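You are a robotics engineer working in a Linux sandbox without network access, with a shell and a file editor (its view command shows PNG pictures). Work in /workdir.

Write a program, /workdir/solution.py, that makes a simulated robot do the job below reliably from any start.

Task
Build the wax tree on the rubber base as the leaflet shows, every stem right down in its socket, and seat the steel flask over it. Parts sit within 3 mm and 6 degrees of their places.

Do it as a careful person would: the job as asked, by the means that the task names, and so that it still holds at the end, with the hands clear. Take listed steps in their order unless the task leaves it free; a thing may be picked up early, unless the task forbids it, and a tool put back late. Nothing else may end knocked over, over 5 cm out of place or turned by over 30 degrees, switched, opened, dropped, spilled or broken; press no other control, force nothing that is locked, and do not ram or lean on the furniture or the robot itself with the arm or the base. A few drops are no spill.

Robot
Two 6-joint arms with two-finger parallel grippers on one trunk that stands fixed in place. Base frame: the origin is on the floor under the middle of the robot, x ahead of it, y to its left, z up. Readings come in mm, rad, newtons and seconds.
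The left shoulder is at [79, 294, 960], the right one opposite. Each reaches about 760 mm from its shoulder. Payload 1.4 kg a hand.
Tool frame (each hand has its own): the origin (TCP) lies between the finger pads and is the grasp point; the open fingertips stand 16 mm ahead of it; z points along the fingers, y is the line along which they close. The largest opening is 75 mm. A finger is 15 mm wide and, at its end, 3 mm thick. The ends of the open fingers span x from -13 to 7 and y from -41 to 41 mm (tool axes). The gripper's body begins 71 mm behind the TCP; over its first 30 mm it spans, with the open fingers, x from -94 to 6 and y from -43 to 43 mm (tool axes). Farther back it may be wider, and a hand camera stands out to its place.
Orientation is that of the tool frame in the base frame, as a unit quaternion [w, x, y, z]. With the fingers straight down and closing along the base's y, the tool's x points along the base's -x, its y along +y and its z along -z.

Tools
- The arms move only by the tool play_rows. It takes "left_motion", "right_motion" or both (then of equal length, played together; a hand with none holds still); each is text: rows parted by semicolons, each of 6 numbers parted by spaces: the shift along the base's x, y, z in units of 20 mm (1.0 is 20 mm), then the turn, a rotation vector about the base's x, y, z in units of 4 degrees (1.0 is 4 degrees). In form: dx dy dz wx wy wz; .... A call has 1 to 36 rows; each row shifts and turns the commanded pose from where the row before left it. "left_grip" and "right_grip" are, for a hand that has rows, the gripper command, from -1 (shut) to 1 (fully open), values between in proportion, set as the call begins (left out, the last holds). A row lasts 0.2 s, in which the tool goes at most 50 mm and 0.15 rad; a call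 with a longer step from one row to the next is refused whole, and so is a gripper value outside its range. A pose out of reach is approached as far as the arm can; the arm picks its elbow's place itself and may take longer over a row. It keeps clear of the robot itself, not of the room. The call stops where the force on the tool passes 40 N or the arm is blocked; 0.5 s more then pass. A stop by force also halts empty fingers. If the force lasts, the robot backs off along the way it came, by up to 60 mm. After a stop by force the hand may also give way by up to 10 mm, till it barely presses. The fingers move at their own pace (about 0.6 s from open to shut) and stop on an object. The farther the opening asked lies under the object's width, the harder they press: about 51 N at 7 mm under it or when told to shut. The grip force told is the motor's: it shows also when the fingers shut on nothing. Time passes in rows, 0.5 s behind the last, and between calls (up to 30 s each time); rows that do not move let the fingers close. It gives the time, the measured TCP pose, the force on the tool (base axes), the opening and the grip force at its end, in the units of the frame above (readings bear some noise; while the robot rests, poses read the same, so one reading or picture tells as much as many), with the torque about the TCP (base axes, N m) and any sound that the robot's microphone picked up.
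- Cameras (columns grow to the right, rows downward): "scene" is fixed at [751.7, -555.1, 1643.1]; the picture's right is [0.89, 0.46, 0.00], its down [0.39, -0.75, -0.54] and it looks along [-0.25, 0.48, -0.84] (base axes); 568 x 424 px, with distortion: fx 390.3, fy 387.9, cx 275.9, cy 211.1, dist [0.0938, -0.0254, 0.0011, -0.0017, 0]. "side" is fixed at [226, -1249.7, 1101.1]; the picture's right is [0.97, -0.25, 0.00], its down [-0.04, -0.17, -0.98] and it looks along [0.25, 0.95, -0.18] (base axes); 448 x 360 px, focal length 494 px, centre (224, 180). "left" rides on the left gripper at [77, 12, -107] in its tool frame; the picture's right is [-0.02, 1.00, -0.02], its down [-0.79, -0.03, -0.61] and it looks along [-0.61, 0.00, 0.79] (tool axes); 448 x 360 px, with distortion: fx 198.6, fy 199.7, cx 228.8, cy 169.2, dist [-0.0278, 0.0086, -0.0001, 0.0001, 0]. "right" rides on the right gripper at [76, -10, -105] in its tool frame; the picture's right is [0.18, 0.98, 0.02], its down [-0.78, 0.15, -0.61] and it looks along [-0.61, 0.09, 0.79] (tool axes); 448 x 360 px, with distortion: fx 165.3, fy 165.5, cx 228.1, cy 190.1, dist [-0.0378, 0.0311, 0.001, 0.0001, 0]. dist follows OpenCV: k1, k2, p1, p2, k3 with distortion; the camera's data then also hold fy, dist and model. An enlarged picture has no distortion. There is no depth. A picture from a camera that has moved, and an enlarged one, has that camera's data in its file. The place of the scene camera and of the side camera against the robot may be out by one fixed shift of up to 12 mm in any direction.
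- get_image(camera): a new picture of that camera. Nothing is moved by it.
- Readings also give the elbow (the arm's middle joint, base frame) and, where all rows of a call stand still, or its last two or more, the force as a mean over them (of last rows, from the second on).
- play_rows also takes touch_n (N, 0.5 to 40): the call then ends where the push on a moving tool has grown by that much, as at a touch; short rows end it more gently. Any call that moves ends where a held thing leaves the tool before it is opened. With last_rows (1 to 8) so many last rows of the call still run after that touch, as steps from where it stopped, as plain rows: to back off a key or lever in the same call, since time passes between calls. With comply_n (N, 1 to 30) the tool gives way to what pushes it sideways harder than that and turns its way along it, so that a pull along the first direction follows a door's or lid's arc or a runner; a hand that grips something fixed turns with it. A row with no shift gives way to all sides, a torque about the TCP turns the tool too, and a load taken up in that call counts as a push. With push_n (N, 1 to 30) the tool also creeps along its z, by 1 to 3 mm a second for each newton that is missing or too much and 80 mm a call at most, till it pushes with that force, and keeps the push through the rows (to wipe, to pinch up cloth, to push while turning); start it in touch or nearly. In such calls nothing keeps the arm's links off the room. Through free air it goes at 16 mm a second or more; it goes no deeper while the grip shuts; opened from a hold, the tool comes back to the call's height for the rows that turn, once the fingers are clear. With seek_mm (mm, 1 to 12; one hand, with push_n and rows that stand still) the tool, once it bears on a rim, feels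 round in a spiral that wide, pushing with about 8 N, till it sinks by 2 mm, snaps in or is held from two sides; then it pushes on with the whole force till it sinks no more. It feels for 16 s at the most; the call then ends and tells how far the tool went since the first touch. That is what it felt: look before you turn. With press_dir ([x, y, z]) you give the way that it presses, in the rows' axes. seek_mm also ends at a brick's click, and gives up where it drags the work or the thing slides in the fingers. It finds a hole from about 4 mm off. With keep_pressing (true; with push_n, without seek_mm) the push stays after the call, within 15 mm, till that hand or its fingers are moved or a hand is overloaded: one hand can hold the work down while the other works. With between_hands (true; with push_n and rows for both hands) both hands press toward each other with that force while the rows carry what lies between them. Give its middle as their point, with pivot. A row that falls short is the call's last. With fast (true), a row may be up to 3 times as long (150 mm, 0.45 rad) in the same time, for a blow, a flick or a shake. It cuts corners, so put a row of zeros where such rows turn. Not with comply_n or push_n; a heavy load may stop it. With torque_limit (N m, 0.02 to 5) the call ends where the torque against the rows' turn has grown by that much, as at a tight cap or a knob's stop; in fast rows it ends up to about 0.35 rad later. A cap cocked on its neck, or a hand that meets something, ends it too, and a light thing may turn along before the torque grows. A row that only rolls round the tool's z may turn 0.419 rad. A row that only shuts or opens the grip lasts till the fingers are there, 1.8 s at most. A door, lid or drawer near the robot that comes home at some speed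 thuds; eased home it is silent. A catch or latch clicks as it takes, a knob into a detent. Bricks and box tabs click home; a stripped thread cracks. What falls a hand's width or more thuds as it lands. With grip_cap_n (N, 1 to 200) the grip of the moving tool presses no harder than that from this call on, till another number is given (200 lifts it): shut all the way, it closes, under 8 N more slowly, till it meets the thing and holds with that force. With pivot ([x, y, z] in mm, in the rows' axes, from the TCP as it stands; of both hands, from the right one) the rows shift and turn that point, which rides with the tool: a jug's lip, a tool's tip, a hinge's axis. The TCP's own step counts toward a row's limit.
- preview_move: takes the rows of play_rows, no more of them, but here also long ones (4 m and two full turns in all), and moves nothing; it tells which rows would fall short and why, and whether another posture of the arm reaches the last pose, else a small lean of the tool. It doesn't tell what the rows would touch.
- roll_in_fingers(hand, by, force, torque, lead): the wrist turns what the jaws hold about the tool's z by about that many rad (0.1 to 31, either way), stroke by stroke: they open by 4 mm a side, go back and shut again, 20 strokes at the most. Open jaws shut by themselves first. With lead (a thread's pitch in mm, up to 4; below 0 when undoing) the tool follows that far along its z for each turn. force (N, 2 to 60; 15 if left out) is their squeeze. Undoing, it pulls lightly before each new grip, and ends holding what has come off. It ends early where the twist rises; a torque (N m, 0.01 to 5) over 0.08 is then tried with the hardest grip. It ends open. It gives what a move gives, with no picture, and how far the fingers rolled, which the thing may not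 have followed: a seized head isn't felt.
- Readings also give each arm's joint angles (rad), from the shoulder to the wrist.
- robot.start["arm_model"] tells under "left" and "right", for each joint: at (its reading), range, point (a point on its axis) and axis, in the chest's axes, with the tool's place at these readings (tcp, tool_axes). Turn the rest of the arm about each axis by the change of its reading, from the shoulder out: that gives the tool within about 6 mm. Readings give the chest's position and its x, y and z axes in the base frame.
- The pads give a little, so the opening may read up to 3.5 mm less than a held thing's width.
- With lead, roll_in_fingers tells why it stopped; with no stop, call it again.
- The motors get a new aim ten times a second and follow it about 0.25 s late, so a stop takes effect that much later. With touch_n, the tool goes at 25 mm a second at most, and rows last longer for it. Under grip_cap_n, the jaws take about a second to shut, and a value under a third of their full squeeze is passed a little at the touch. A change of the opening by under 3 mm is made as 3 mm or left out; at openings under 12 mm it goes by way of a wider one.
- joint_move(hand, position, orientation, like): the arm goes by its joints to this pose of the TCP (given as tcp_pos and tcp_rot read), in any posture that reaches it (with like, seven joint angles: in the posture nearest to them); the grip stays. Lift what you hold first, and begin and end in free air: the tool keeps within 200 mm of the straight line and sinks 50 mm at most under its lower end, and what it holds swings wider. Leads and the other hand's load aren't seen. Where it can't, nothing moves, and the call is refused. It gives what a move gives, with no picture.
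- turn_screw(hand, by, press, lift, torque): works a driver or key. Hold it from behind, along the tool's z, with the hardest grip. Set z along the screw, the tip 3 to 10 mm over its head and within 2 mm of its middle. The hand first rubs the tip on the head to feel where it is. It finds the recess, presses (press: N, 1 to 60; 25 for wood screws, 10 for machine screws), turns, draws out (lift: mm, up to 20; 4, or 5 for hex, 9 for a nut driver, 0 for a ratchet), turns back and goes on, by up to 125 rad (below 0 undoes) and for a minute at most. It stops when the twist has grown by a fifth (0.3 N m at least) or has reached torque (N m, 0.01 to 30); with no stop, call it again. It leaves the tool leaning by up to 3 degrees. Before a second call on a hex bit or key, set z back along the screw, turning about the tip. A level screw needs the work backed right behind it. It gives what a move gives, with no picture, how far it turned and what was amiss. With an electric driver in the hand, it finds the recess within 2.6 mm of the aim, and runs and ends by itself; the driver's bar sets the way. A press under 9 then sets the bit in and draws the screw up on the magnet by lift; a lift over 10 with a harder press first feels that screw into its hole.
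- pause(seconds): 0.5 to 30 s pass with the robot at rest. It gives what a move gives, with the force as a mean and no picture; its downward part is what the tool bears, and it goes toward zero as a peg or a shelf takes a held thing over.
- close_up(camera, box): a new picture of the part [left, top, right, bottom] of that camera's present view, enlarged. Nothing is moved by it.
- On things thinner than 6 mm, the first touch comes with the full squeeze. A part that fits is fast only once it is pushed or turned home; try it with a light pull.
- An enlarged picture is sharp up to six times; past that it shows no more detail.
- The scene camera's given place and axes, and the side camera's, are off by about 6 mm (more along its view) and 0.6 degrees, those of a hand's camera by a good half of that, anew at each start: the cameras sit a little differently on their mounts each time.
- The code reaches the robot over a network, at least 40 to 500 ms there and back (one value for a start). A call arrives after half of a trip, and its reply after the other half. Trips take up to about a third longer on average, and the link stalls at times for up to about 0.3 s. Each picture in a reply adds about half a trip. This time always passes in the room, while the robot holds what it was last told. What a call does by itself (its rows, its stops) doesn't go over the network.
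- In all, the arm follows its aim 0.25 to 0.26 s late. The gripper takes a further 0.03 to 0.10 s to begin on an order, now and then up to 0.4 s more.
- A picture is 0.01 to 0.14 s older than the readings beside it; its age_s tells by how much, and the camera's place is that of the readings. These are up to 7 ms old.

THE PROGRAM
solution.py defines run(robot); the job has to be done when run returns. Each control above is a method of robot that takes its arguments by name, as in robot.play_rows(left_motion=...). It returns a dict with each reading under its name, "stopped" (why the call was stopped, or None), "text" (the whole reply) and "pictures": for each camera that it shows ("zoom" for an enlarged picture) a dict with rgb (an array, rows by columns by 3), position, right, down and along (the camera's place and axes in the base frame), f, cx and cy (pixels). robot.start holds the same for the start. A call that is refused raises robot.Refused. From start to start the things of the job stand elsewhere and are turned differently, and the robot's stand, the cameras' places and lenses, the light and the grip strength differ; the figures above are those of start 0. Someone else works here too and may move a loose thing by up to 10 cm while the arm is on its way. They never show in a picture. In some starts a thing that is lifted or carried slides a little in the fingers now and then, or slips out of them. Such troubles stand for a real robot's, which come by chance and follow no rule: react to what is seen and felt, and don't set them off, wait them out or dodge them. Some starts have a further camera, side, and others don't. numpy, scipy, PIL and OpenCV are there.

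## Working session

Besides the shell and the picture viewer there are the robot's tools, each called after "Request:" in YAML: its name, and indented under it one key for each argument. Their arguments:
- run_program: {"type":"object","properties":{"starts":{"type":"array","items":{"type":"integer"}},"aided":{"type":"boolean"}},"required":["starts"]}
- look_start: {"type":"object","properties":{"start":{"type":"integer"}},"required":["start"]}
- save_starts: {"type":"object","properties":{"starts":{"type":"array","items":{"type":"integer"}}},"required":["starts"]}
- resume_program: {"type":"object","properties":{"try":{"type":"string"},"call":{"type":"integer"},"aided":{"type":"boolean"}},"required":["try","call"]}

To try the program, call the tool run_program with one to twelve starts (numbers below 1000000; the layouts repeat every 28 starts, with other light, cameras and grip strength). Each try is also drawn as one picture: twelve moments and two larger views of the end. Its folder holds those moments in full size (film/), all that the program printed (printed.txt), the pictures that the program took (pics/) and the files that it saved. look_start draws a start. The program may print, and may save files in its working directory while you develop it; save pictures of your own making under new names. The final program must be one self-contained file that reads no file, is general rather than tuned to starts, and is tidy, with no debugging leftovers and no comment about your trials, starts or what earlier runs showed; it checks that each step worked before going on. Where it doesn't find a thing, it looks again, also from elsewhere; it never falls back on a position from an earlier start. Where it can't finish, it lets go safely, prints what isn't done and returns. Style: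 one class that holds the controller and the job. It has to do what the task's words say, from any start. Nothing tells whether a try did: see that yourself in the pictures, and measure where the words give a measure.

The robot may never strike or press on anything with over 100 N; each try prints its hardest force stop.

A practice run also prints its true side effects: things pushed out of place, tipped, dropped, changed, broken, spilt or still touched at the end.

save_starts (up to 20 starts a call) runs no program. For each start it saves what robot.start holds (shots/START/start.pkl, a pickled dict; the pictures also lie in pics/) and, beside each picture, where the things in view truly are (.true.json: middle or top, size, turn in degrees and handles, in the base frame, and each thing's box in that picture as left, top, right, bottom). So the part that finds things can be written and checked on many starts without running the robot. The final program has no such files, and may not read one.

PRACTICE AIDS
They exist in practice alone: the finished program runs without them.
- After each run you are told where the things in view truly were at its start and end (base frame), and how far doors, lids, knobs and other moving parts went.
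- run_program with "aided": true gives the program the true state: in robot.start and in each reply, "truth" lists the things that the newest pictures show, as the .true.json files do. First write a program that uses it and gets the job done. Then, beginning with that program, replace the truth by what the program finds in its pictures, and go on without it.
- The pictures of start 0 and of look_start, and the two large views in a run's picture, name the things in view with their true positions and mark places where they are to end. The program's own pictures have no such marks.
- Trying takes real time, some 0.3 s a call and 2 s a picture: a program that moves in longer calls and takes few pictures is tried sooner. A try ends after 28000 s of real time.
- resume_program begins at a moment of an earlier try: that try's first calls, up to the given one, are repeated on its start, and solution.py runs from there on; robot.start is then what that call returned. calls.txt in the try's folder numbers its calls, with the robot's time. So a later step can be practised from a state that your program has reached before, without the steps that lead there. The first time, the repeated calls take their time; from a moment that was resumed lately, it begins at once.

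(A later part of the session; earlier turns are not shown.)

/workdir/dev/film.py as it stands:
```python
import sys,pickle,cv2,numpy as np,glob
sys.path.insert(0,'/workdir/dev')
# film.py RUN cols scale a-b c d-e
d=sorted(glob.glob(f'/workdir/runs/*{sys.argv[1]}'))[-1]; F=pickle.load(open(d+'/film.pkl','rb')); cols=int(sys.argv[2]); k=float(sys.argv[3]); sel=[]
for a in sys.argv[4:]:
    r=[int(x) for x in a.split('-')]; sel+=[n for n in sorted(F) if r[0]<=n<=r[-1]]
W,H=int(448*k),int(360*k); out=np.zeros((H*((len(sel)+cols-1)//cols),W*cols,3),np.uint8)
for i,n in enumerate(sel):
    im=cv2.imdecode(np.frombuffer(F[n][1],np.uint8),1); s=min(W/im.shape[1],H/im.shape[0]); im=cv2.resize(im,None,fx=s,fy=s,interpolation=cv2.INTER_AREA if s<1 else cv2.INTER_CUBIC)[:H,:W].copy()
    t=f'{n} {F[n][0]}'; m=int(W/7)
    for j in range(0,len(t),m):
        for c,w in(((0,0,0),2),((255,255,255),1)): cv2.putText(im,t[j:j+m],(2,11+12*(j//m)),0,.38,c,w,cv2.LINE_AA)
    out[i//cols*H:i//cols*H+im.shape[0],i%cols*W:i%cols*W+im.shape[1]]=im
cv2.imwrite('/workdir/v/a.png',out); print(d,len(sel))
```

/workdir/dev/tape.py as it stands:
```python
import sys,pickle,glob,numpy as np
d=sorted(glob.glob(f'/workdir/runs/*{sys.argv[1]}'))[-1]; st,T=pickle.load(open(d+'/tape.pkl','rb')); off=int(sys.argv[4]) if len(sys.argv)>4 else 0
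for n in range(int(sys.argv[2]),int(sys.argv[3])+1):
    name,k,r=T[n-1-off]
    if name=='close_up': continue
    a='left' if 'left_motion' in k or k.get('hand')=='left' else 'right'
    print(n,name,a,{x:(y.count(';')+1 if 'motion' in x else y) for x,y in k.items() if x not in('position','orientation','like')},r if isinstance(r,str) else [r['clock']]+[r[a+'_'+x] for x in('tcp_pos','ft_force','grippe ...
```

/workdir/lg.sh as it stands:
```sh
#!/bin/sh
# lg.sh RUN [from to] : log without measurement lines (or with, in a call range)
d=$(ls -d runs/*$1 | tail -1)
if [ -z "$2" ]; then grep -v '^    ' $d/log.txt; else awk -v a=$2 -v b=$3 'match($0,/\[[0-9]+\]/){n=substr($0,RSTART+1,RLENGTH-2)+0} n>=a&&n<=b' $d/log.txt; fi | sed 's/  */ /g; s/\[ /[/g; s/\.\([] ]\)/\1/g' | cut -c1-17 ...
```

```bash
cd /workdir; ./lg.sh 034_start43 105 165 | grep -v "^ \[.*identify" | head -70; python3 dev/film.py 034_start43 4 0.6 113-122 160-163; cp v/a.png v/b.png;  ./lg.sh 034_start43 362 392
```

```text
 [106] right base q0.41 n261 s0/0 m4 NO [1.1 -4.6 -3 -0.3 -0.1 -0.2]
 [110] left base q0.97 n665 s0/0 m5 [-2.2 -5.7 0.9 -0.3 0.5 0.2]
 hole 0.5106112716656529 10.68374609913446
 [110] left base q0.97 n671 s0/0 m0 [-0.4 0.1 -0.5 0 0 0.4]
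 ck [110]
site [509 -200] 66 20
costs [4] [4]
PICK base [509 -200 756] right 5.5 [-0 0 -1 1 -53.2 25.5] pitch 90
 [114] right base q0.53 n272 s0/0 m4 NO [5.5 -5.6 -2.8 -0.9 -0.3 0.7]
 [115] left base q0.77 n587 s0/0 m2 [1.3 1.2 -3 0.2 0.1 0.4]
 dock [115] 0 [0.5 -2.7 -33.6] [1 0 0] F [-1 -1 1]
 [117] right base q0.54 n208 s0/0 m3 NO [4.1 -6.1 -1.4 -0.7 -0.4 0.1]
 [118] left base q0.80 n545 s0/0 m1 [0.3 0.1 0.1 -0 0.1 -0.2]
 dock [118] 0 [2.2 1.9 -6.4] [-0 1 -0] F [-1 2 7]
 closed 6.2 59.9
 [121] right base q0.47 n230 s0/0 m7 NO [2.1 0 -2.1 -0.4 -4.9 -0.2]
 [122] left base q0.54 n355 s0/0 m1 NO [-0.5 5.2 -3.2 1.6 -1.2 0.4]
TROUBLE [122] the base is not where it was
 ck [122]
 turn 2.21 0 2.21 1.17
 [125] right base q0.50 n230 s0/0 m2 NO [2.5 -0 -2.7 -0.9 -5.3 0.1]
 [126] left base q0.57 n384 s0/0 m1 NO [-0.3 5.2 -3.2 1.6 -1.2 0.2]
ASIDE base 1.084994946042638
SEARCH base
 [134] left hub q0.92 n435 s0/0 m1 [-1 2.2 1.9 0.4 -0 0.1]
 [135] left signet q0.86 n209 s24/24 m1 [-0.5 2.1 1.1 -0.1 -0.1 -0 ]
 [136] left wide b q0.92 n109 s0/0 m1 [0.1 -0.9 -1.8 -0.1 0 -0.3]
 [137] left solita q0.92 n251 s0/0 m0 [0.1 0.5 0.6 -0.1 -0.3 -0.1]
 [138] left hub q0.91 n416 s0/0 m1 [-0.2 -0.1 -0.7 0 -0.1 0 ]
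 bearings left 5 5
 [141] right hub q0.91 n459 s0/0 m6 [-1.6 -3.1 3.6 0.4 0 0.3]
 [142] right signet q0.84 n234 s22/22 m10 [-0.8 4.7 -1.9 0.1 -0.1 -0.1]
 [143] right hub q0.85 n358 s0/0 m1 [0.2 -0.4 -0.7 0.1 0 0 ]
 [144] right signet q0.91 n164 s15/15 m3 [-0.4 -2.2 3.4 0.4 -0.1 -0 ]
 [145] right hub q0.95 n431 s0/0 m1 [0.5 -1.1 -1.1 -0 -0.2 -0.1]
 bearings right 5 5
 [152] scene flask q0.88 n439 s0/0 m1 [-0 0.8 0.7 -0 -0 0.1]
 [153] scene sprue q0.97 n276 s0/0 m4 [-1.7 -6.5 -6.7 -0.1 0 0.1]
 [154] scene signet q0.95 n244 s22/22 m0 [-1.2 -3.5 -1.9 -0 0 0 ]
 [155] scene solita q0.92 n194 s0/0 m0 [-0 0.1 0.2 0 0 -0 ]
 [156] scene wide b q0.94 n97 s0/0 m0 [-0.8 2.2 -4.3 0.1 -0 -0 ]
 bearings scene 5 5
 [158] scene finger q1.00 n436 s0/0 m1 [0 -0.3 8.2 0 0 0 ]
 [159] right base q1.00 n403 s0/0 m5 [-1.2 -1.9 7.5 -0.3 -0.1 -0 ]
 hole 0.14966991379372382 -27.896849815735088
 [163] left base q1.00 n434 s0/0 m1 [0.6 -0.1 -1.7 0.3 -0.4 0.2]
 hole 0.15256911693715852 31.66748388576515
TROUBLE [163] the base is not to be seen
 ck [163]
SEARCH base
 [164] left flask q0.85 n507 s0/0 m4 [1.7 0.1 -2.4 0.2 0.1 0.3]
 [165] left sprue q0.90 n361 s0/0 m5 [-0.1 -2.1 -1.9 -0.1 0 -0.1]
/workdir/runs/034_start43 7
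 [363] right hub q0.76 n215 s0/0 m2* [-1.1 -2.5 2.5 -1.7 0.5 1.6]
 [363] right signet q0.78 n168 s8/8 m4 [2 -0 -3.1 -0.5 0.8 -2.1]
 [364] left hub q0.87 n267 s0/0 m5 [3.4 1.8 1.3 1.7 -0.2 0.5]
 [364] left signet q0.92 n61 s17/17 m2 [-1.5 -1.2 -1.1 -0.4 -0.6 0.1]
 fit [364] [-4.3 1.3 30.3] [-1.5 2.4 -1.8] F [-0 1 1] lag [5.4 0.4 -1.1]
 [366] right hub q0.68 n245 s0/0 m1** [-0.5 -1.4 -0.3 -0.1 0.2 0.2]
 [366] right signet q0.79 n188 s7/10 m4 [2.2 0.3 -3.2 -0 0.1 -0.2]
 [367] left hub q0.90 n400 s0/0 m2 [1.6 -0.2 1.6 0 0.3 0.1]
 [367] left signet q0.81 n67 s25/25 m1* [0.2 0.8 0.9 0.8 -1.9 -0.7]
 fit [367] [3.7 0.7 8.9] [0.4 -2.3 -0.9] F [-2 0 0] lag [-3.4 0.1 1 ]
 [369] right hub q0.77 n224 s0/0 m0* [-0.3 -1.3 -0.5 -0.1 0.2 0.4]
 [369] right signet q0.85 n217 s9/9 m6 [2.1 0.1 -2.9 -0.1 0.9 0.5]
 [370] left hub q0.90 n391 s0/0 m1 [1.7 -0.3 1.5 0.1 0.1 -0.2]
 [370] left signet q0.75 n68 s23/23 m1 [0.8 1 -0.1 0 -0.1 0 ]
 fit [370] [0.3 1.3 8.4] [-0.3 0.6 0 ] F [-1 -1 1] lag [-0.6 1.4 1.2]
 [372] right hub q0.69 n206 s0/0 m1** [0.2 -1 -0.8 -0.1 0.1 -0 ]
 [372] right signet q0.81 n212 s9/9 m4 [2.2 0.3 -3.4 0 0.2 -0.1]
 [373] left hub q0.92 n422 s0/0 m1 [1.5 -0.6 1.6 0 0.1 -0 ]
 [373] left signet q0.83 n71 s23/23 m0 [0.7 0.8 0.3 0 -0 -0 ]
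 fit [373] [0.7 -0.1 8.9] [0.2 0 -0.1] F [-2 -1 1] lag [-0.8 -0.3 0.6]
 [375] right hub q0.73 n223 s0/0 m1** [0.1 -2 -0.5 -0.3 0.1 0.2]
 [375] right signet q0.78 n218 s10/10 m4 [2.1 0.1 -3.1 -0.2 -0.1 -0.1]
 [376] left hub q0.89 n381 s0/0 m3 [1.6 -1.6 1.5 0.1 0.1 0.2]
 [376] left signet q0.78 n68 s23/23 m1 [0.2 0.2 -0.4 -0 -0.1 0 ]
 fit [376] [1.2 -0.2 7.8] [-0 -0 -0.3] F [-5 -5 7] lag [-1.9 -0.2 -4.6]
 [379] right hub q0.76 n98 s0/0 m6 [1.5 -5 1.4 1 0.2 2.5]
 [379] right signet q0.60 n136 s1/8 m5 NO [-0.5 -0.1 2 0.4 -1.1 3.5]
 [380] left hub q0.85 n401 s0/0 m12 [0.5 -3 3.6 0.2 -0.3 -0.5]
 [380] left signet q0.51 n40 s5/19 m9 NO [4.7 1.4 1.6 -0.1 -2.7 -1.2]
TROUBLE [380] the signet ring is not where it was
 ck [380]
 turn 2.02 29 3.48 1.52
 [384] right signet q0.69 n170 s0/0 m2** [4.7 0.4 -3.1 0.7 -1.4 3.1]
 [385] left signet q0.93 n121 s32/32 m4 [2 0.8 0.2 -0.4 -0.9 -0.1]
 direct inf passing inf
ASIDE signet ring 1.3567834250373458
 ck [391]
costs [16 19 19] [16 17 16 19]
PICK signet ring [408 -128 746] left 3.0 [-0.8 -0 0.6 -9.3 -0 27.6] pitch 44
 turn 3.61 0 3.61 1.59
```

View /workdir/v/b.png

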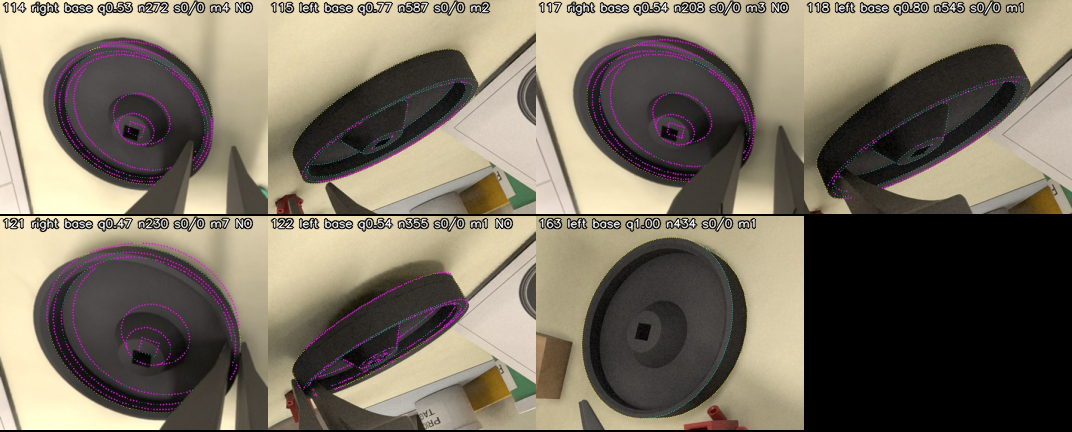

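```bash
cd /workdir; cat src/c_vision.py; cat dev/replay.py
```

```text
# ---------------------------------------------------------------- finding a shape's pose in a picture

GLARE = 0.25  # pixels by which a bright background eats into an outline


def lens_of(picture):
    return Record(f=picture["f"], centre=np.array([picture["cx"], picture["cy"]]) - 0.5,
                  size=np.array(picture["rgb"].shape[1::-1]))


def view_of(picture, camera, scale=1):
    view = lens_of(picture)
    view.f, view.centre, view.size = scale * view.f, scale * (view.centre + 0.5) - 0.5, scale * view.size
    view.image = cv2.GaussianBlur(cv2.resize(picture["rgb"], tuple(view.size)).astype(np.float32), (0, 0), 0.7)
    view.camera, view.tints, view.fields = camera, {}, {}
    view.rgb = cv2.resize(picture["rgb"], tuple(view.size))  # DEV
    return view


def tint(view, colour):
    """How much each pixel looks like a wax colour: above 0 where it does."""
    if colour not in view.tints:
        r, g, b = np.moveaxis(np.log(view.image + 12), 2, 0)
        view.tints[colour] = {"red": lambda: np.minimum(r - g - 0.3, r - g - 0.8 * np.abs(g - b - 0.03) - 0.24),
                              "green": lambda: np.minimum(g - r - 0.3, 2 * (g - b)),
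                              "blue": lambda: np.minimum(np.minimum(b - g - 0.12, b - r - 0.35), 2 * (g - r)),
                              "purple": lambda: np.minimum(b - g - 0.15, 2 * (r - g))}[colour]()
    return view.tints[colour]


def pixels(view, points):
    """Where points, given in the camera's frame, show in the picture."""
    return view.f * points[..., :2] / np.maximum(points[..., 2:], 1.0) + view.centre


def in_view(view, points, border=0.0):
    uv = pixels(view, points) / view.size
    return (points[..., 2] > 30) & ((uv > border) & (uv < 1 - border)).all(-1)


def shows_colour(view, colour, points):
    column, row = np.clip(np.rint(pixels(view, points)), 0, view.size - 1).astype(int).T
    return tint(view, colour)[row, column] > -0.05


def rays(view, uv):
    xy = (np.atleast_2d(uv) - view.centre) / view.f
    return np.c_[xy, np.ones(len(xy))]


def first_hits(triangles, directions):
    """For each ray from the origin, one over how far along it the first triangle is met; 0 for none."""
    planes = np.cross(np.roll(triangles, -1, 1), np.roll(triangles, -2, 1))
    volume = np.sum(planes[:, 0] * triangles[:, 0], axis=1)
    facing = volume < -1e-6
    a, b, c = np.moveaxis(planes[facing] / volume[facing, None, None], 1, 0).astype(np.float32) @ directions.T.astype(np.float32)
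    return np.where((a >= 0) & (b >= 0) & (c >= 0), a + b + c, 0).max(0, initial=0)


def nearness(triangles, directions):
    """For each ray of a camera the inverse depth of the first triangle that it meets, 0 for none."""
    ahead = triangles[..., 2].min(1) > 1
    flat = triangles[..., :2] / np.maximum(triangles[..., 2:], 1)
    beside = ((flat.min(1) > directions[:, :2].max(0)) | (flat.max(1) < directions[:, :2].min(0))).any(1)
    return first_hits(triangles[~(ahead & beside)], directions)


def visible_share(points, eyes, scenery):
    """For each of many eyes, the share of some points that the scenery does not hide."""
    triangles = np.vstack([apply(item.T, item.shape.points)[item.shape.faces] for item in scenery])
    return np.mean([first_hits(triangles - point, eyes - point) < 1 for point in points], axis=0)


def nearest_few(points, focus):
    return points[np.argsort(np.linalg.norm(points - focus, axis=1))[np.arange(9) ** 2]]


def occluders(scenery, eye, middle, radius, colour=None):
    """Triangles, in the frame of a camera at eye, of what shows near a ball; and whether they have this colour."""
    back = inverse(eye)
    centres = apply(back, [middle] + [item.middle for item in scenery])
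    cones = np.arcsin(np.minimum(np.array([radius] + [item.radius for item in scenery]) / np.linalg.norm(centres, axis=1), 1))
    near = np.arccos(np.clip(unit(centres) @ unit(centres[0]), -1, 1)) < cones + cones[0]
    return [(apply(back @ item.T, item.shape.points)[item.shape.faces], item.colour == colour)
            for item in itertools.compress(scenery, near[1:])]


def prop(shape, T, colour="", owner=None):
    """An item of scenery: something that may hide a thing."""
    return Record(shape=shape, T=T, colour=colour, owner=owner, middle=apply(T, shape.middle),
                  radius=shape.radius * np.linalg.norm(T[:3, 0]))


def contour(view, shape, T, others=(), creases=True, step=3.0):
    """Points along the visible edges of a shape at pose T in the camera's frame.

    others lists (triangles, has the same colour) of what else is in view. Points of the outline,
    where the colour ends, are told from those on inner edges; their normals point outwards.
    A face that is seen at a glancing angle mirrors the room, so its colour can't be counted on.
    """
    points = apply(T, shape.points)
    facing = -np.sum((shape.normals @ T[:3, :3].T) * unit(points[shape.faces[:, 0]]), axis=1)
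    left, right = facing[shape.edges[:, 2:]].T > 0
    mirrors = (facing > 0) & (facing < 0.4)
    glancing = mirrors[shape.edges[:, 2:]].any(1) & shape.sharp
    chosen = ((left != right) | (left & shape.sharp & (creases | glancing))) & (points[shape.edges[:, :2], 2].min(1) > 20)
    ends = np.where(left[chosen, None], shape.edges[chosen, :2], shape.edges[chosen, 1::-1])
    along = np.diff(pixels(view, points[ends]), axis=1)[:, 0]
    length = np.linalg.norm(along, axis=1)
    total = np.cumsum(length)
    marks = np.arange(step / 2, length.sum() - 1e-6, max(min(step, length.sum() / 120), 1.2, length.sum() / 900))
    index = np.searchsorted(total, marks)
    share = ((total[index] - marks) / length[index])[:, None]
    ends, glancing = ends[index], glancing[chosen][index]
    local = share * shape.points[ends[:, 0]] + (1 - share) * shape.points[ends[:, 1]]
    normal = unit(along[index][:, ::-1] * [-1, 1])
    seen = apply(T, local)
    uv = pixels(view, seen)
    keep = ((uv > 3) & (uv < view.size - 4)).all(1)
    outline = np.zeros(len(uv), bool)
    if keep.any():
        probes = rays(view, np.vstack([uv[keep] + k * normal[keep] for k in (0.3, 2.5, -2.5)]))
        limit = 1 / (seen[keep, 2] - 0.6)
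        own = nearness(points[shape.faces], probes[:2 * keep.sum()]).reshape(2, -1)
        visible, free = own[0] < limit, own[1] == 0
        for triangles, alike in others:
            near = nearness(triangles, probes).reshape(3, -1)
            visible &= near.max(0) < limit
            free &= (near[1] == 0) | (not alike)
        outline[keep] = free
        glancing[keep] |= free & (nearness(points[shape.faces[mirrors & (facing < 0.3)]], probes[2 * keep.sum():]) > 0)
        keep[keep] = visible & (free | creases | glancing[keep])
    return Record(local=local[keep], uv=uv[keep], normal=normal[keep], outline=outline[keep], glancing=glancing[keep],
                  ends=ends[keep], share=share[keep],  # DEV
                  )


def image_motion(view, T, local):
    """How the pixels of a shape's points move with a nudge of its pose: (points, 2, 6)."""
    seen = apply(T, local)
    lens = np.zeros((len(seen), 2, 3))
    lens[:, 0, 0] = lens[:, 1, 1] = 1
    lens[:, :, 2] = -seen[:, :2] / seen[:, 2:]
    sliding = (lens * (view.f / seen[:, 2, None, None])) @ T[:3, :3]
    return np.concatenate([sliding, np.cross(local[:, None], sliding)], axis=2)


def find_edges(view, colour, edge, reach):
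    """For each contour point: how far along its normal the picture has that edge, and whether it has one."""
    steps = np.arange(-reach - 3, reach + 3.1, 0.5)
    grid = (edge.uv[:, None] + steps[:, None] * edge.normal[:, None]).astype(np.float32)

    def sample(image):
        return cv2.remap(image, grid, None, cv2.INTER_CUBIC, borderMode=cv2.BORDER_REPLICATE)

    colours = sample(view.image)
    change = (colours[:, 7:-3] - colours[:, 3:-7]) / (colours[:, 5:-5].mean(2, keepdims=True) + 25)
    strength = np.linalg.norm(change, axis=2)
    worth = np.minimum(strength / 0.25, 1) * (strength > 0.05)
    if colour == "black":
        worth[edge.outline] *= change[edge.outline].sum(2) > 0.2
    elif colour != "steel":
        wax = sample(tint(view, colour))
        inside, outside = wax[:, :-10], wax[:, 10:]
        ends_here = (inside - outside > 0.06) & (outside < 0.05) & (inside + 0.6 * np.maximum(inside - outside - 0.1, 0) > -0.3)
        may_end = (outside < 0.05) & (np.maximum.accumulate(inside, axis=1) > outside + 0.03)
        worth[edge.outline] *= np.where(edge.glancing[:, None], may_end, ends_here * np.minimum(inside - outside, 0.4))[edge.outline]
    before, here, after = strength[:, :-2], strength[:, 1:-1], strength[:, 2:]
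    steps = steps[6:-6]
    worth = worth[:, 1:-1] * ((here >= before) & (here > after)) * np.exp(-0.5 * (steps / reach) ** 2)
    pick = np.arange(len(worth)), worth.argmax(1)
    curve = np.minimum(before[pick] - 2 * here[pick] + after[pick], -1e-6)
    return steps[pick[1]] + np.clip(0.25 * (before[pick] - after[pick]) / curve, -0.3, 0.3), worth[pick] > 0


def fit_pose(view, kind, guess, doubt, others=(), twist=np.zeros(6), reaches=(9, 5, 3, 2, 1.5)):
    """Pulls a shape's edges onto those of the picture, starting from a guess with covariance doubt.

    The fit's proof is 1 if a ring's stem shows where it should, and -1 if only the rest of the ring does.
    """
    state = np.r_[twist, 0.0]  # the last entry is how much the lens fattens the outline
    prior = np.zeros((7, 7))
    prior[:6, :6], prior[6, 6] = doubt, 0.25 ** 2
    for reach in reaches:
        T = nudge(guess, state[:6])
        edge = contour(view, kind.shape, T, [(triangles * T[2, 3] / guess[2, 3], alike) for triangles, alike in others], reach <= 3 or kind.colour == "steel")
        if len(edge.uv) < 15:
            return None
        offset, found = find_edges(view, kind.colour, edge, reach)
        target = edge.uv + (offset + GLARE * edge.outline)[:, None] * edge.normal
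        for width in (1.0, 0.6, 0.35, 0.3):
            T = nudge(guess, state[:6])
            slope = np.c_[np.einsum("ni,nij->nj", edge.normal, image_motion(view, T, edge.local)), edge.outline]
            miss = np.sum((target - pixels(view, apply(T, edge.local))) * edge.normal, 1) - state[6] * edge.outline
            weight = found / (1 + (miss / (width * reach)) ** 2) ** 2 / max(1.0, reach / 3) ** 2
            weight *= np.where(edge.outline, 1.0, 0.5)
            info = slope.T @ (weight[:, None] * slope)
            state = prior @ np.linalg.solve(np.eye(7) + info @ prior, slope.T @ (weight * miss) + info @ state)
    good = found & (np.abs(miss) < 1.0)
    judged = edge.outline if edge.outline.sum() >= 15 and kind.colour != "steel" else np.ones_like(good)
    tip = judged & (edge.local[:, 2] < kind.stem)  # the stem alone tells how a ring is turned
    stem = found[tip] | shows_colour(view, kind.colour, apply(T, edge.local[tip] * Z)) if tip.any() else found[tip]
    body, stem_share = np.sum(good & judged & ~tip) / max(np.sum(judged & ~tip), 1), (stem.sum() + 3) / (len(stem) + 3)
    quality = min(good[judged].mean(), 0.3 + stem_share)
    proof = int(stem.sum() >= 6 and stem_share > 0.55) - int(len(stem) >= 12 and stem.mean() < 0.2 and body > 0.72)
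    return Record(guess=guess, twist=state[:6], T=nudge(guess, state[:6]), support=good.sum(), quality=quality, proof=proof,
                  score=quality + good.mean() + 0.15 * proof,
                  stem=stem,  # DEV
                  edge=edge, target=target, good=good, weight=weight, miss=miss, slope=slope, bias=state[6],  # DEV
                  info=info[:6, :6] - np.outer(info[6, :6], info[6, :6]) / (info[6, 6] + 1 / prior[6, 6]))


def plain_area(view, rows, columns):
    """Mask of the area without edges in which most of some pixels lie."""
    shade = np.log(cv2.GaussianBlur(view.image, (0, 0), 2) + 15)
    slope = np.linalg.norm([cv2.Sobel(shade, cv2.CV_32F, *way) / 8 for way in ((1, 0), (0, 1))], axis=(0, 3))
    areas = cv2.connectedComponents(cv2.erode((slope < 0.014).astype(np.uint8), np.ones((7, 7))), connectivity=4)[1]
    chosen = 1 + np.bincount(areas[rows, columns], minlength=2)[1:].argmax()
    return cv2.dilate((areas == chosen).astype(np.uint8), np.ones((13, 13)))


def edge_field(view, colour):
    """The direction of the picture's outlines at half size; for steel, as the doubled angle."""
    if colour not in view.fields:
        plain = colour in ("black", "steel")
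        image = np.log(view.image.mean(2) + 20) * -4 if plain else np.clip(4 * tint(view, colour), -0.6, 0.6)
        image = cv2.GaussianBlur(cv2.resize(image, None, fx=0.5, fy=0.5, interpolation=cv2.INTER_AREA), (0, 0), 0.7)
        field = -(cv2.Sobel(image, cv2.CV_32F, 1, 0) + 1j * cv2.Sobel(image, cv2.CV_32F, 0, 1))
        if colour == "steel":
            field = field ** 2 / (np.abs(field) + 1e-6)
        field /= np.abs(field) + 0.7
        view.fields[colour] = cv2.GaussianBlur(np.dstack([field.real, field.imag]).astype(np.float32), (0, 0), 1.0)
    return view.fields[colour]


def slide_outline(view, kind, guess, doubt, others=()):
    """Slides a shape's outline over the picture; gives the best match and the nudge that explains it."""
    edge = contour(view, kind.shape, guess, others, kind.colour == "steel", step=5.0)
    if len(edge.uv) < 10:
        return -1.0, np.zeros(6)
    motion = image_motion(view, guess, edge.local).mean(0)
    wander = motion @ doubt @ motion.T + 4 * np.eye(2)
    reach = int(min(2 * np.sqrt(wander.diagonal().max()), 130)) + 1
    direction = edge.normal @ [1, 1j]
    direction = direction ** 2 if kind.colour == "steel" else direction * edge.outline / max(edge.outline.mean(), 0.1)
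    cell = (edge.uv / 2).astype(int)
    low, high = cell.min(0), cell.max(0) + 1
    template = np.zeros((*(high - low)[::-1], 2), np.float32)
    np.add.at(template, tuple((cell - low).T[::-1]), np.c_[direction.real, direction.imag] / len(cell))
    field = np.pad(edge_field(view, kind.colour), ((reach, reach + 1), (reach, reach + 1), (0, 0)))
    match = cv2.matchTemplate(field[low[1]:high[1] + 2 * reach, low[0]:high[0] + 2 * reach], template, cv2.TM_CCORR)
    moves = 2.0 * np.dstack(np.meshgrid(*[np.arange(-reach, reach + 1)] * 2)).reshape(-1, 2)
    match = match.ravel() - 0.008 * np.sum(moves @ np.linalg.inv(wander) * moves, axis=1)
    return match.max(), doubt @ motion.T @ np.linalg.solve(wander, moves[match.argmax()])


def search_pose(view, kind, guesses, doubt, others=(), tries=3):
    """The best fit of a shape among several guesses at its pose, or None."""
    slid = sorted(((*slide_outline(view, kind, T, doubt, others), T) for T in guesses), key=lambda s: -s[0])
    fits = [fit_pose(view, kind, T, doubt, others, twist) for match, twist, T in slid[:tries] if match > 0.05]
    return max(filter(None, fits), key=lambda fit: fit.score, default=None)


# replay.py RUN [ck,ck|all] [v]: runs the present src from checkpoints on the taped replies, till the calls differ
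import sys,os,glob,pickle,cv2,re,numpy as np
sys.path.insert(0,'/workdir/dev'); from crop import picmap
D=sorted(glob.glob(f'/workdir/runs/*{sys.argv[1]}'))[-1]; out='/workdir/runs/r'+D.split('/')[-1][:3]+'_s'+D.split('start')[-1]+'r'; os.makedirs(out,exist_ok=True); os.chdir(out)
exec(compile(''.join(open(f).read() for f in sorted(glob.glob('/workdir/src/[a-y]_*.py'))+['/workdir/dev/debug.py']),'src','exec'))
ST,TAPE=pickle.load(open(D+'/tape.pkl','rb')); PICS=picmap(D); N=sorted(int(f[:-4]) for f in os.listdir(D+'/ck'))
class Off(Exception): pass
class Player:
    start=ST; Refused=KeyError; n=0
    def __getattr__(s,name):
        def call(**k):
            if s.n>=len(TAPE): raise Off
            nm,kk,r=TAPE[s.n]
            if nm!=name or k.get('camera')!=kk.get('camera') or set(k)!=set(kk): raise Off
            s.n+=1
            if isinstance(r,str): raise Off
            if name=='close_up': r={'pictures':{'zoom':r['pictures']['zoom']|{'rgb':cv2.imread(PICS[s.n])[...,::-1].copy()}}}
            return r
        return call
b=Dbg(Player()); MAXFAIL=99; b.checkpoint=lambda:0
for n in (N if sys.argv[2]=='all' else [max(k for k in N if k<=int(x)) for x in sys.argv[2].split(',')]):
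    load_state(b,open(f'{D}/ck/{n}.pkl','rb').read()); b.robot.n=n; log(f'  ck [{n}]')
    try:
        if b.troubled: b.recover()
        b.next_step()
    except Off: log('TROUBLE off tape',b.robot.n)
    except RuntimeError as e: log(f'TROUBLE [{b.robot.n}]',e)
pickle.dump(b.film,open('film.pkl','wb')); print(out)
```

```bash
cd /workdir; export OMP_NUM_THREADS=1 OPENBLAS_NUM_THREADS=1; ./lg.sh 034_start43 0 110 | grep "base\|right\|ck" | grep -v identify | tail -32; python3 dev/film.py 034_start43 3 0.8 106-110
```

```text
 [54] right sprue q0.94 n99 s0/0 m17 [11.7 2.8 0.6 0.1 0.1 -3.9]
 [55] right base q0.97 n657 s0/0 m3 [0.3 -2.9 -1.6 -0.2 0.1 -0.3]
 [56] right hub q0.94 n312 s0/0 m4 [1.5 0.9 -2 -0.1 -0 -0 ]
 [57] right signet q0.89 n168 s19/19 m2 [1.3 -4.2 2.1 -0.1 0.3 -0.2]
 bearings right 5 5
 [58] right hub q0.88 n433 s0/0 m2 [1.6 -0 -2.6 -0.2 0.1 -0 ]
 [59] right hub q0.89 n277 s0/0 m1 [1.1 -1.7 -2.5 -0.1 0 -0.1]
 [60] right signet q0.83 n207 s17/17 m2 [0.9 -3.9 2.2 0.2 0.1 -0.1]
 [61] right solita q0.87 n170 s0/0 m0 [-0.5 -0.9 -0.6 -0.1 -0 -0.2]
 [62] right solita q0.76 n131 s0/0 m0 [1.7 1.4 -1.4 -0.1 -0 0 ]
 [63] right signet q0.76 n75 s10/10 m3 [-2.6 -3.7 2.8 0.2 -0.1 0.1]
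 [66] right finger q0.80 n243 s0/0 m2 [0.5 -0.3 -0.7 -0.1 0.1 0.2]
 [73] scene base q0.98 n711 s0/0 m2 [-0.7 -0.3 -0.6 0 -0 0 ]
 [78] left base q0.99 n586 s0/0 m4 [-8 -1.4 5.2 -0.7 0.8 -0.4]
 [85] right flask q0.85 n506 s0/0 m1 [0.3 -0.2 1.2 -0.1 -0.2 -0 ]
 [86] right sprue q0.93 n313 s0/0 m10 [-0.1 1.4 -0.2 0.1 -0.1 -0.1]
 [87] right hub q0.92 n324 s0/0 m6 [0.9 -0.8 -3.7 -0 -0 0.1]
 [88] right signet q0.89 n158 s15/15 m1 [1.1 -3.7 1.9 0.1 0.1 -0.1]
 [89] right solita q0.86 n168 s0/0 m1 [-0 -0.3 0.1 -0.1 -0.1 -0 ]
 bearings right 5 5
 [99] right flask q0.85 n537 s0/0 m1 [-0 0 0.4 -0 -0 0.1]
 [100] right sprue q0.93 n319 s0/0 m3 [0.5 -0.3 -1.6 -0 -0 -0 ]
 [101] right hub q0.93 n326 s0/0 m1 [1.1 -0 -2.3 0 -0 -0 ]
 [102] right signet q0.89 n155 s14/14 m1 [1.1 -3.6 1.8 0.1 0.1 -0.1]
 [103] right solita q0.86 n171 s0/0 m0 [0 0 0.1 -0 -0.1 -0 ]
 bearings right 5 5
 ck [104]
 [106] right base q0.41 n261 s0/0 m4 NO [1.1 -4.6 -3 -0.3 -0.1 -0.2]
 [110] left base q0.97 n665 s0/0 m5 [-2.2 -5.7 0.9 -0.3 0.5 0.2]
 [110] left base q0.97 n671 s0/0 m0 [-0.4 0.1 -0.5 0 0 0.4]
 ck [110]
PICK base [509 -200 756] right 5.5 [-0 0 -1 1 -53.2 25.5] pitch 90
/workdir/runs/034_start43 2
```

View /workdir/v/a.png

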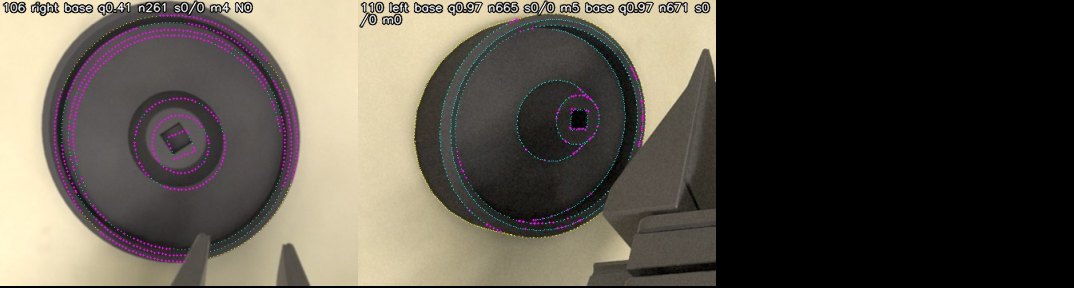

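```bash
cd /workdir; export OMP_NUM_THREADS=1 OPENBLAS_NUM_THREADS=1; ./lg.sh 034_start46 505 575 | grep -v "identify" | cut -c1-130 | head -64; python3 dev/tape.py 034_start46 516 523 | cut -c1-200;  python3 dev/film.py 034_start46 4 0.6 516-521 534-560
```

```text
 [510] left signet q0.87 n249 s19/19 m1 [-1.8 0.9 -0 -0.3 0.2 0 ]
 [511] right signet q0.93 n196 s20/20 m0 [-2.1 2.5 2.1 -0.4 -0.1 -0 ]
 dock [511] 0 [-1.8 -0.1 -37.7] [-0 -1 -0] F [0 0 1]
 [513] left signet q0.86 n295 s16/16 m1 [-0.9 -0.7 1 -0.3 0.1 -0.1]
 [514] right signet q0.92 n167 s19/19 m1 [0.2 0 -0.2 0 0.1 -0.3]
 dock [514] 9 [-3.3 -0.3 1.2] [0 -0 0] F [-3 1 1]
 [516] left signet q0.87 n286 s16/16 m0 [-0.7 -0.4 -0.7 0.1 0.1 0 ]
 [517] right signet q0.93 n163 s20/20 m0 [0.4 0.2 -0.3 -0 0 -0.2]
 dock [517] 9 [-0.1 1.3 0.7] [-0 -0 0] F [-4 0 1]
 [519] left signet q0.87 n227 s0/0 m5* [-0.4 -0.3 0.7 1.5 -3.8 -5.6]
 [520] right signet q0.98 n117 s19/19 m1 [0.6 0.4 0 -0.4 0.1 -0.3]
 dock [520] 0 [-0.3 1.4 2 ] [4 4 -3] F [-4 1 2]
[521] !! ["left joints allow a turn about the tool's z of: [0.349, -0.524]", 'stops so far: 1, the hardest at 40 N', 'stopped in r
TROUBLE [522] the left arm was stopped: stopped in row 3 (left hand): the force on the tool passed its limit at 40 N (the readings
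 ck [522]
costs [1000] [1000]
DRAW signet ring [691 25 731] left 0.0 [0.7 0.7 -0.2 1.6 0.5 20.6] pitch 42 [-65 37 0]
 turn 3.79 23 3.85 1.63
 [529] left signet q0.87 n219 s27/27 m5* [-0 -0.1 -1.3 -1.3 -8.7 3.8]
 [530] right signet q0.94 n231 s21/21 m10 [-2 -0.6 -1.2 1 -2.5 0.1]
 dock [530] 0 [-1.9 -6.1 -34.1] [-7 -1 -6] F [0 -0 1]
TROUBLE [530] the signet ring lies otherwise than it seemed
 ck [530]
costs [1000] [1000]
DRAW signet ring [688 26 731] left 0.0 [0.9 0.3 -0.3 3.2 -1.3 17 ] pitch 37 [-65 37 0]
 turn 3.75 0 3.75 1.39
 [536] left signet q0.88 n274 s20/20 m7 [-4.2 -1.5 -1.5 0.3 -1.9 0.2]
 [537] right signet q0.87 n260 s21/21 m2 [2.5 0.4 1.1 -0.3 0.2 0.9]
 dock [537] 0 [-5.7 -4.7 -36.2] [-1 -0 -1] F [-1 -0 2]
 [539] left signet q0.90 n317 s23/23 m1 [-2.2 -0.8 -0.6 -0.1 -0.3 -0.1]
 [540] right signet q0.92 n263 s22/22 m0 [-0.2 -0.4 0.8 -0.1 0.3 0 ]
 dock [540] 9 [-1.1 6.3 -3.7] [-0 1 0] F [-1 0 1]
 [542] left signet q0.92 n285 s14/14 m1 [-1.1 -0.6 -0.2 0.1 -0 -0 ]
 [543] right signet q0.92 n224 s22/22 m1 [-0.1 -0.6 0.9 -0 0.2 -0 ]
 dock [543] 9 [0.5 -0.6 0.5] [0 0 0] F [-4 0 1]
 [545] left signet q0.88 n243 s3/3 m0 [0.3 -0.5 -0.3 0.2 -0.2 0.1]
 [546] right signet q0.91 n198 s24/24 m3 [0.4 -0.7 1.8 0.1 0.1 -0 ]
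 dock [546] 0 [1.5 5.6 -1.4] [-1 0 1] F [2 -1 1]
 [548] left signet q0.92 n320 s23/23 m8* [8.2 0.2 -3.9 -0.1 -9.1 -0.9]
 [549] right signet q0.92 n264 s20/20 m2 [2.3 -0.9 2.1 0.2 0.3 0.2]
 dock [549] 9 [5.5 8 3.3] [-3 6 -5] F [-6 1 1]
 [551] left signet q0.87 n208 s0/0 m19* [1.5 7 -7.1 2 0.7 -7.5]
 [552] right signet q0.89 n158 s20/20 m30 [-1.2 0.3 7.8 -0.3 0.6 -0.2]
 dock [552] 9 [5.5 -5.1 2.7] [7 2 0] F [-3 1 4]
 [554] left signet q0.82 n284 s22/22 m13* [3.3 -4 6.6 -1.8 -0.2 7.1]
 [555] right signet q0.91 n242 s20/20 m15 [2.6 -3.3 2.1 0.3 0.1 0.5]
 dock [555] 9 [-2.8 4.9 1.9] [-6 -3 0] F [-8 1 2]
 [557] left signet q0.90 n247 s6/6 m5 [-0 4 -0.5 -0 -0.2 -0.2]
 [558] right signet q0.94 n226 s20/20 m2 [-0 -2.8 5.4 0.1 -0.2 -0.1]
 dock [558] 9 [5.2 -1.4 -1.3] [0 1 -0] F [-4 0 1]
 [560] left signet q0.90 n319 s23/23 m3 [2 0.7 0.8 -0.3 0.1 0.1]
 [561] right signet q0.96 n267 s21/21 m5 [0.6 -2.9 5.2 0.3 -0 -0 ]
 dock [561] 9 [1.1 5.5 -1.1] [-0 0 0] F [-1 0 1]
 [563] left signet q0.93 n270 s9/9 m1 [1.5 0.6 1.6 0.2 0.2 0.2]
 [564] right signet q0.93 n200 s19/19 m3 [0.4 -2.4 4.4 -0 -0.1 -0 ]
 dock [564] 9 [-0 -2.8 2.2] [-0 -0 0] F [-4 1 1]
 [566] left signet q0.92 n228 s0/0 m2 [0.9 1 1 0.3 -0 -0.5]
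 [567] right signet q0.90 n177 s20/20 m1 [0.2 -2 3.9 -0.1 0 -0.2]
 dock [567] 0 [0.3 1.4 0 ] [0 0 0] F [-2 1 2]
 drawn [-0.4 -1.8 -3.6] [2 -2 -0]
SEARCH signet ring
 [570] left flask q0.96 n305 s0/0 m4 [-7.6 -0.3 3.8 -0.5 0.1 -0.5]
 [571] left wide b q0.93 n216 s0/0 m3 [-0.9 1.2 -0.9 0.4 0.5 -0.8]
 [572] left hub q0.82 n175 s0/0 m4 [-0.6 0.5 0.1 -0.1 0 0 ]
518 play_rows left {'left_motion': 8} [809.4, [691.5, 60.2, 739.1], [-4.5, 1.0, 1.8], 0.0, 0.1]
521 play_rows left {'left_motion': 27} [811.2, [692.2, 58.2, 739.6], [0.9, -1.5, -0.4], 0.0, 0.1]
522 joint_move left {'hand': 'left'} [812.0, [691.9, 57.8, 739.5], [0.2, 0.2, 0.2], 0.0, 0.1]
523 play_rows left {'left_motion': 11} [814.9, [686.7, 57.6, 765.1], [2.7, -2.2, -1.5], 0.0, 0.0]
/workdir/runs/034_start46 21
```

View /workdir/v/a.png

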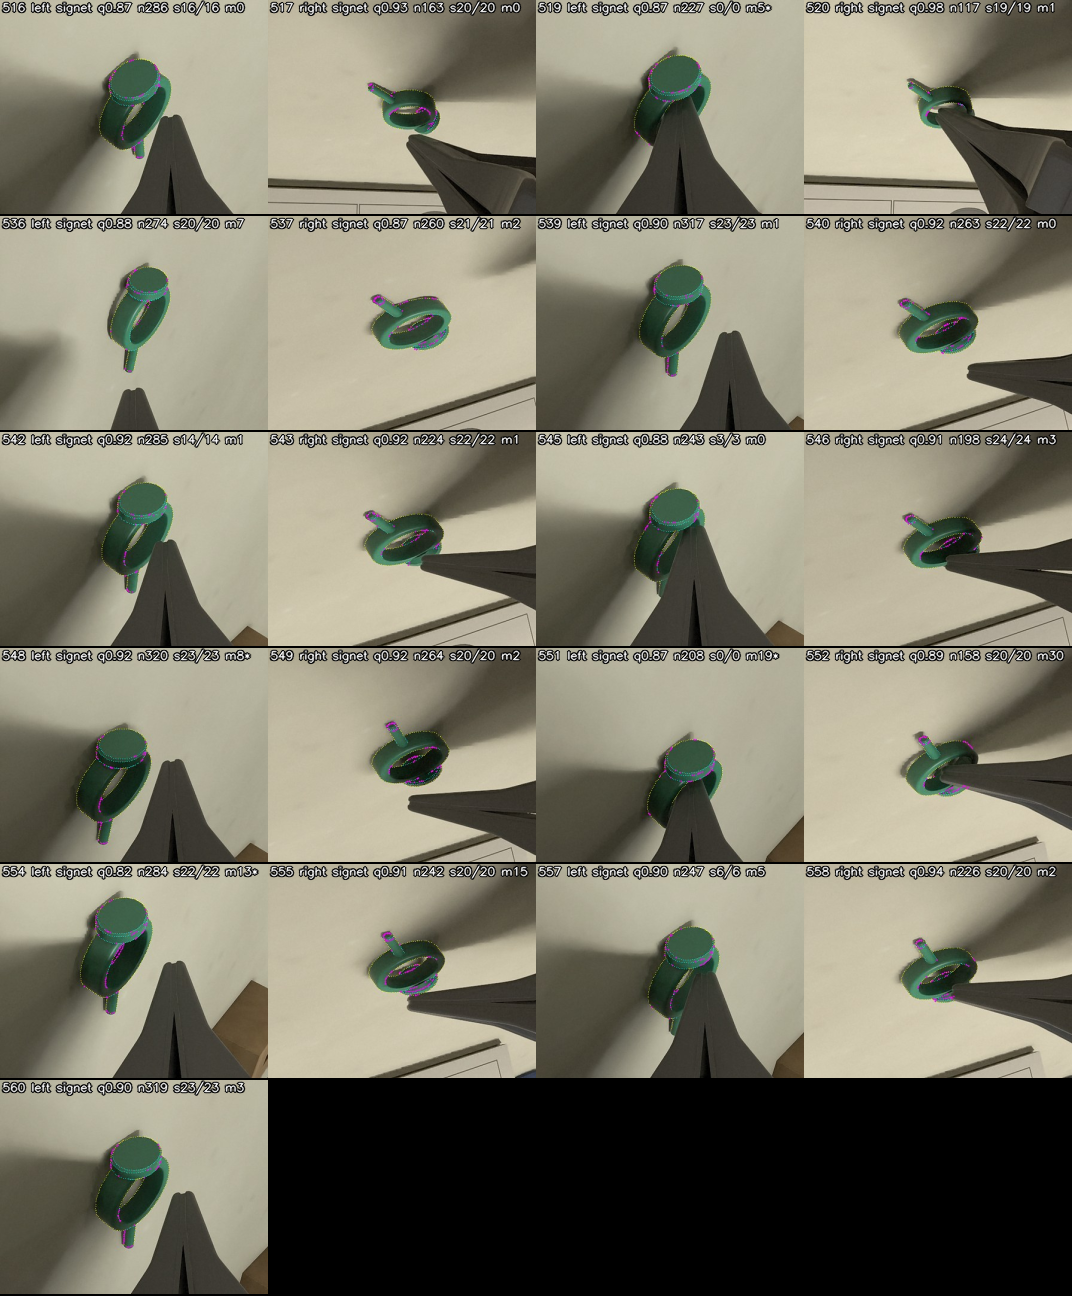

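```bash
cd /workdir; export OMP_NUM_THREADS=1 OPENBLAS_NUM_THREADS=1; ./lg.sh 034_start46 568 1006 | grep "identify.*signet\|SEARCH\|TROUBLE\|turn\|MISTAKE" | grep -v "None False" | cut -c1-130 | head -50; ./lg.sh 034_start46 993 1006; python3 dev/film.py 034_start46 4 0.6 998-1001 $(./lg.sh 034_start46 568 1006 | grep "identify.*signet ring \[6[456]" | sed 's/^ \[\([0-9]*\)\].*/\1-\1/' | head -10)
```

```text
 [575] identify left signet ring [656 28 731] 0.32 False
 [590] identify right signet ring [674 54 731] 0.4 False
 [604] identify scene signet ring [664 43 731] 0.49 False
 [607] identify scene signet ring [872 -456 731] 0.26 False
 [621] identify side signet ring [670 63 731] 0.5 False
 [632] identify left signet ring [659 43 731] 0.48 False
 [633] identify left signet ring [681 34 731] 0.55 False
 [638] identify left signet ring [881 -470 731] 0.36 False
 [648] identify right signet ring [901 -433 732] 0.42 False
 [664] identify left signet ring [660 47 732] 0.63 False
 [665] identify left signet ring [678 38 732] 0.66 False
 [666] identify left signet ring [880 -470 732] 0.48 False
 [681] identify right signet ring [883 -444 732] 0.21 False
 [697] identify left signet ring [656 42 732] 0.63 False
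 [716] identify right signet ring [668 53 732] 0.43 False
SEARCH signet ring
 [726] identify left signet ring [660 43 732] 0.27 False
 [727] identify left signet ring [682 34 732] 0.68 False
 [732] identify left signet ring [881 -471 732] 0.46 False
 [747] identify right signet ring [900 -434 732] 0.47 False
 [758] identify scene signet ring [660 41 732] 0.59 False
 [761] identify scene signet ring [872 -455 732] 0.44 False
 [775] identify side signet ring [669 61 732] 0.69 False
 [786] identify left signet ring [660 43 732] 0.26 False
 [787] identify left signet ring [682 33 732] 0.68 False
 [792] identify left signet ring [880 -471 732] 0.51 False
 [802] identify right signet ring [899 -434 732] 0.49 False
 [818] identify left signet ring [661 41 732] 0.53 False
 [819] identify left signet ring [679 30 732] 0.57 False
 [843] identify left signet ring [667 24 732] 0.47 False
 [844] identify left signet ring [882 -493 732] 0.64 False
 [848] identify left signet ring [672 34 732] 0.49 False
 [851] identify left signet ring [665 39 732] 0.46 False
 [859] identify right signet ring [668 57 732] 0.54 False
TROUBLE [866] a signet ring was missing
SEARCH signet ring
 [872] identify left signet ring [659 45 732] 0.48 False
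 [873] identify left signet ring [681 34 732] 0.4 False
 [878] identify left signet ring [878 -470 732] 0.49 False
 [888] identify right signet ring [899 -434 732] 0.49 False
 [904] identify scene signet ring [659 42 732] 0.52 False
 [907] identify scene signet ring [871 -456 732] 0.44 False
 [921] identify side signet ring [669 61 732] 0.69 False
 [924] identify side signet ring [665 54 732] 0.72 False
 [933] identify left signet ring [659 45 732] 0.48 False
 [934] identify left signet ring [681 33 732] 0.49 False
 [939] identify left signet ring [878 -471 732] 0.47 False
 [949] identify right signet ring [899 -434 732] 0.38 False
 [962] identify left signet ring [659 44 732] 0.49 False
 [963] identify left signet ring [681 33 732] 0.57 False
TROUBLE [993] a signet ring was missing
 ck [993]
costs [23] [23]
PICK signet ring [657 43 738] left 3.0 [-0.9 0 0.5 -14.8 -0 24.5] pitch 50
 turn 1.0 46 1.43 0.76
 [1000] left signet q0.25 n50 s15/15 m1 NO [-0.2 -1.1 2.8 7.2 -2.9 -2.8]
 [1001] right signet q0.31 n57 s15/15 m1 NO [-1.8 -7.9 0.5 -1 -1.5 -1.6]
TROUBLE [1001] the signet ring is not where it was
 ck [1001]
Traceback (most recent call last):
 File "solution.py", line 2261, in run
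 try: main(b)
 ~~~~^^^
 File "solution.py", line 2269, in main
 try: b.build()
 ~~~~~~~^^
 File "solution.py", line 2132, in build
 self.checkpoint() # DEV
 ~~~~~~~~~~~~~~~^^
 File "solution.py", line 2224, in checkpoint
 if s.failures > MAXFAIL: raise KeyError('gave up')
 ^^^^^^^^^^^^^^^^^^^^^^^^^
KeyError: 'gave up'

/workdir/runs/034_start46 12
```

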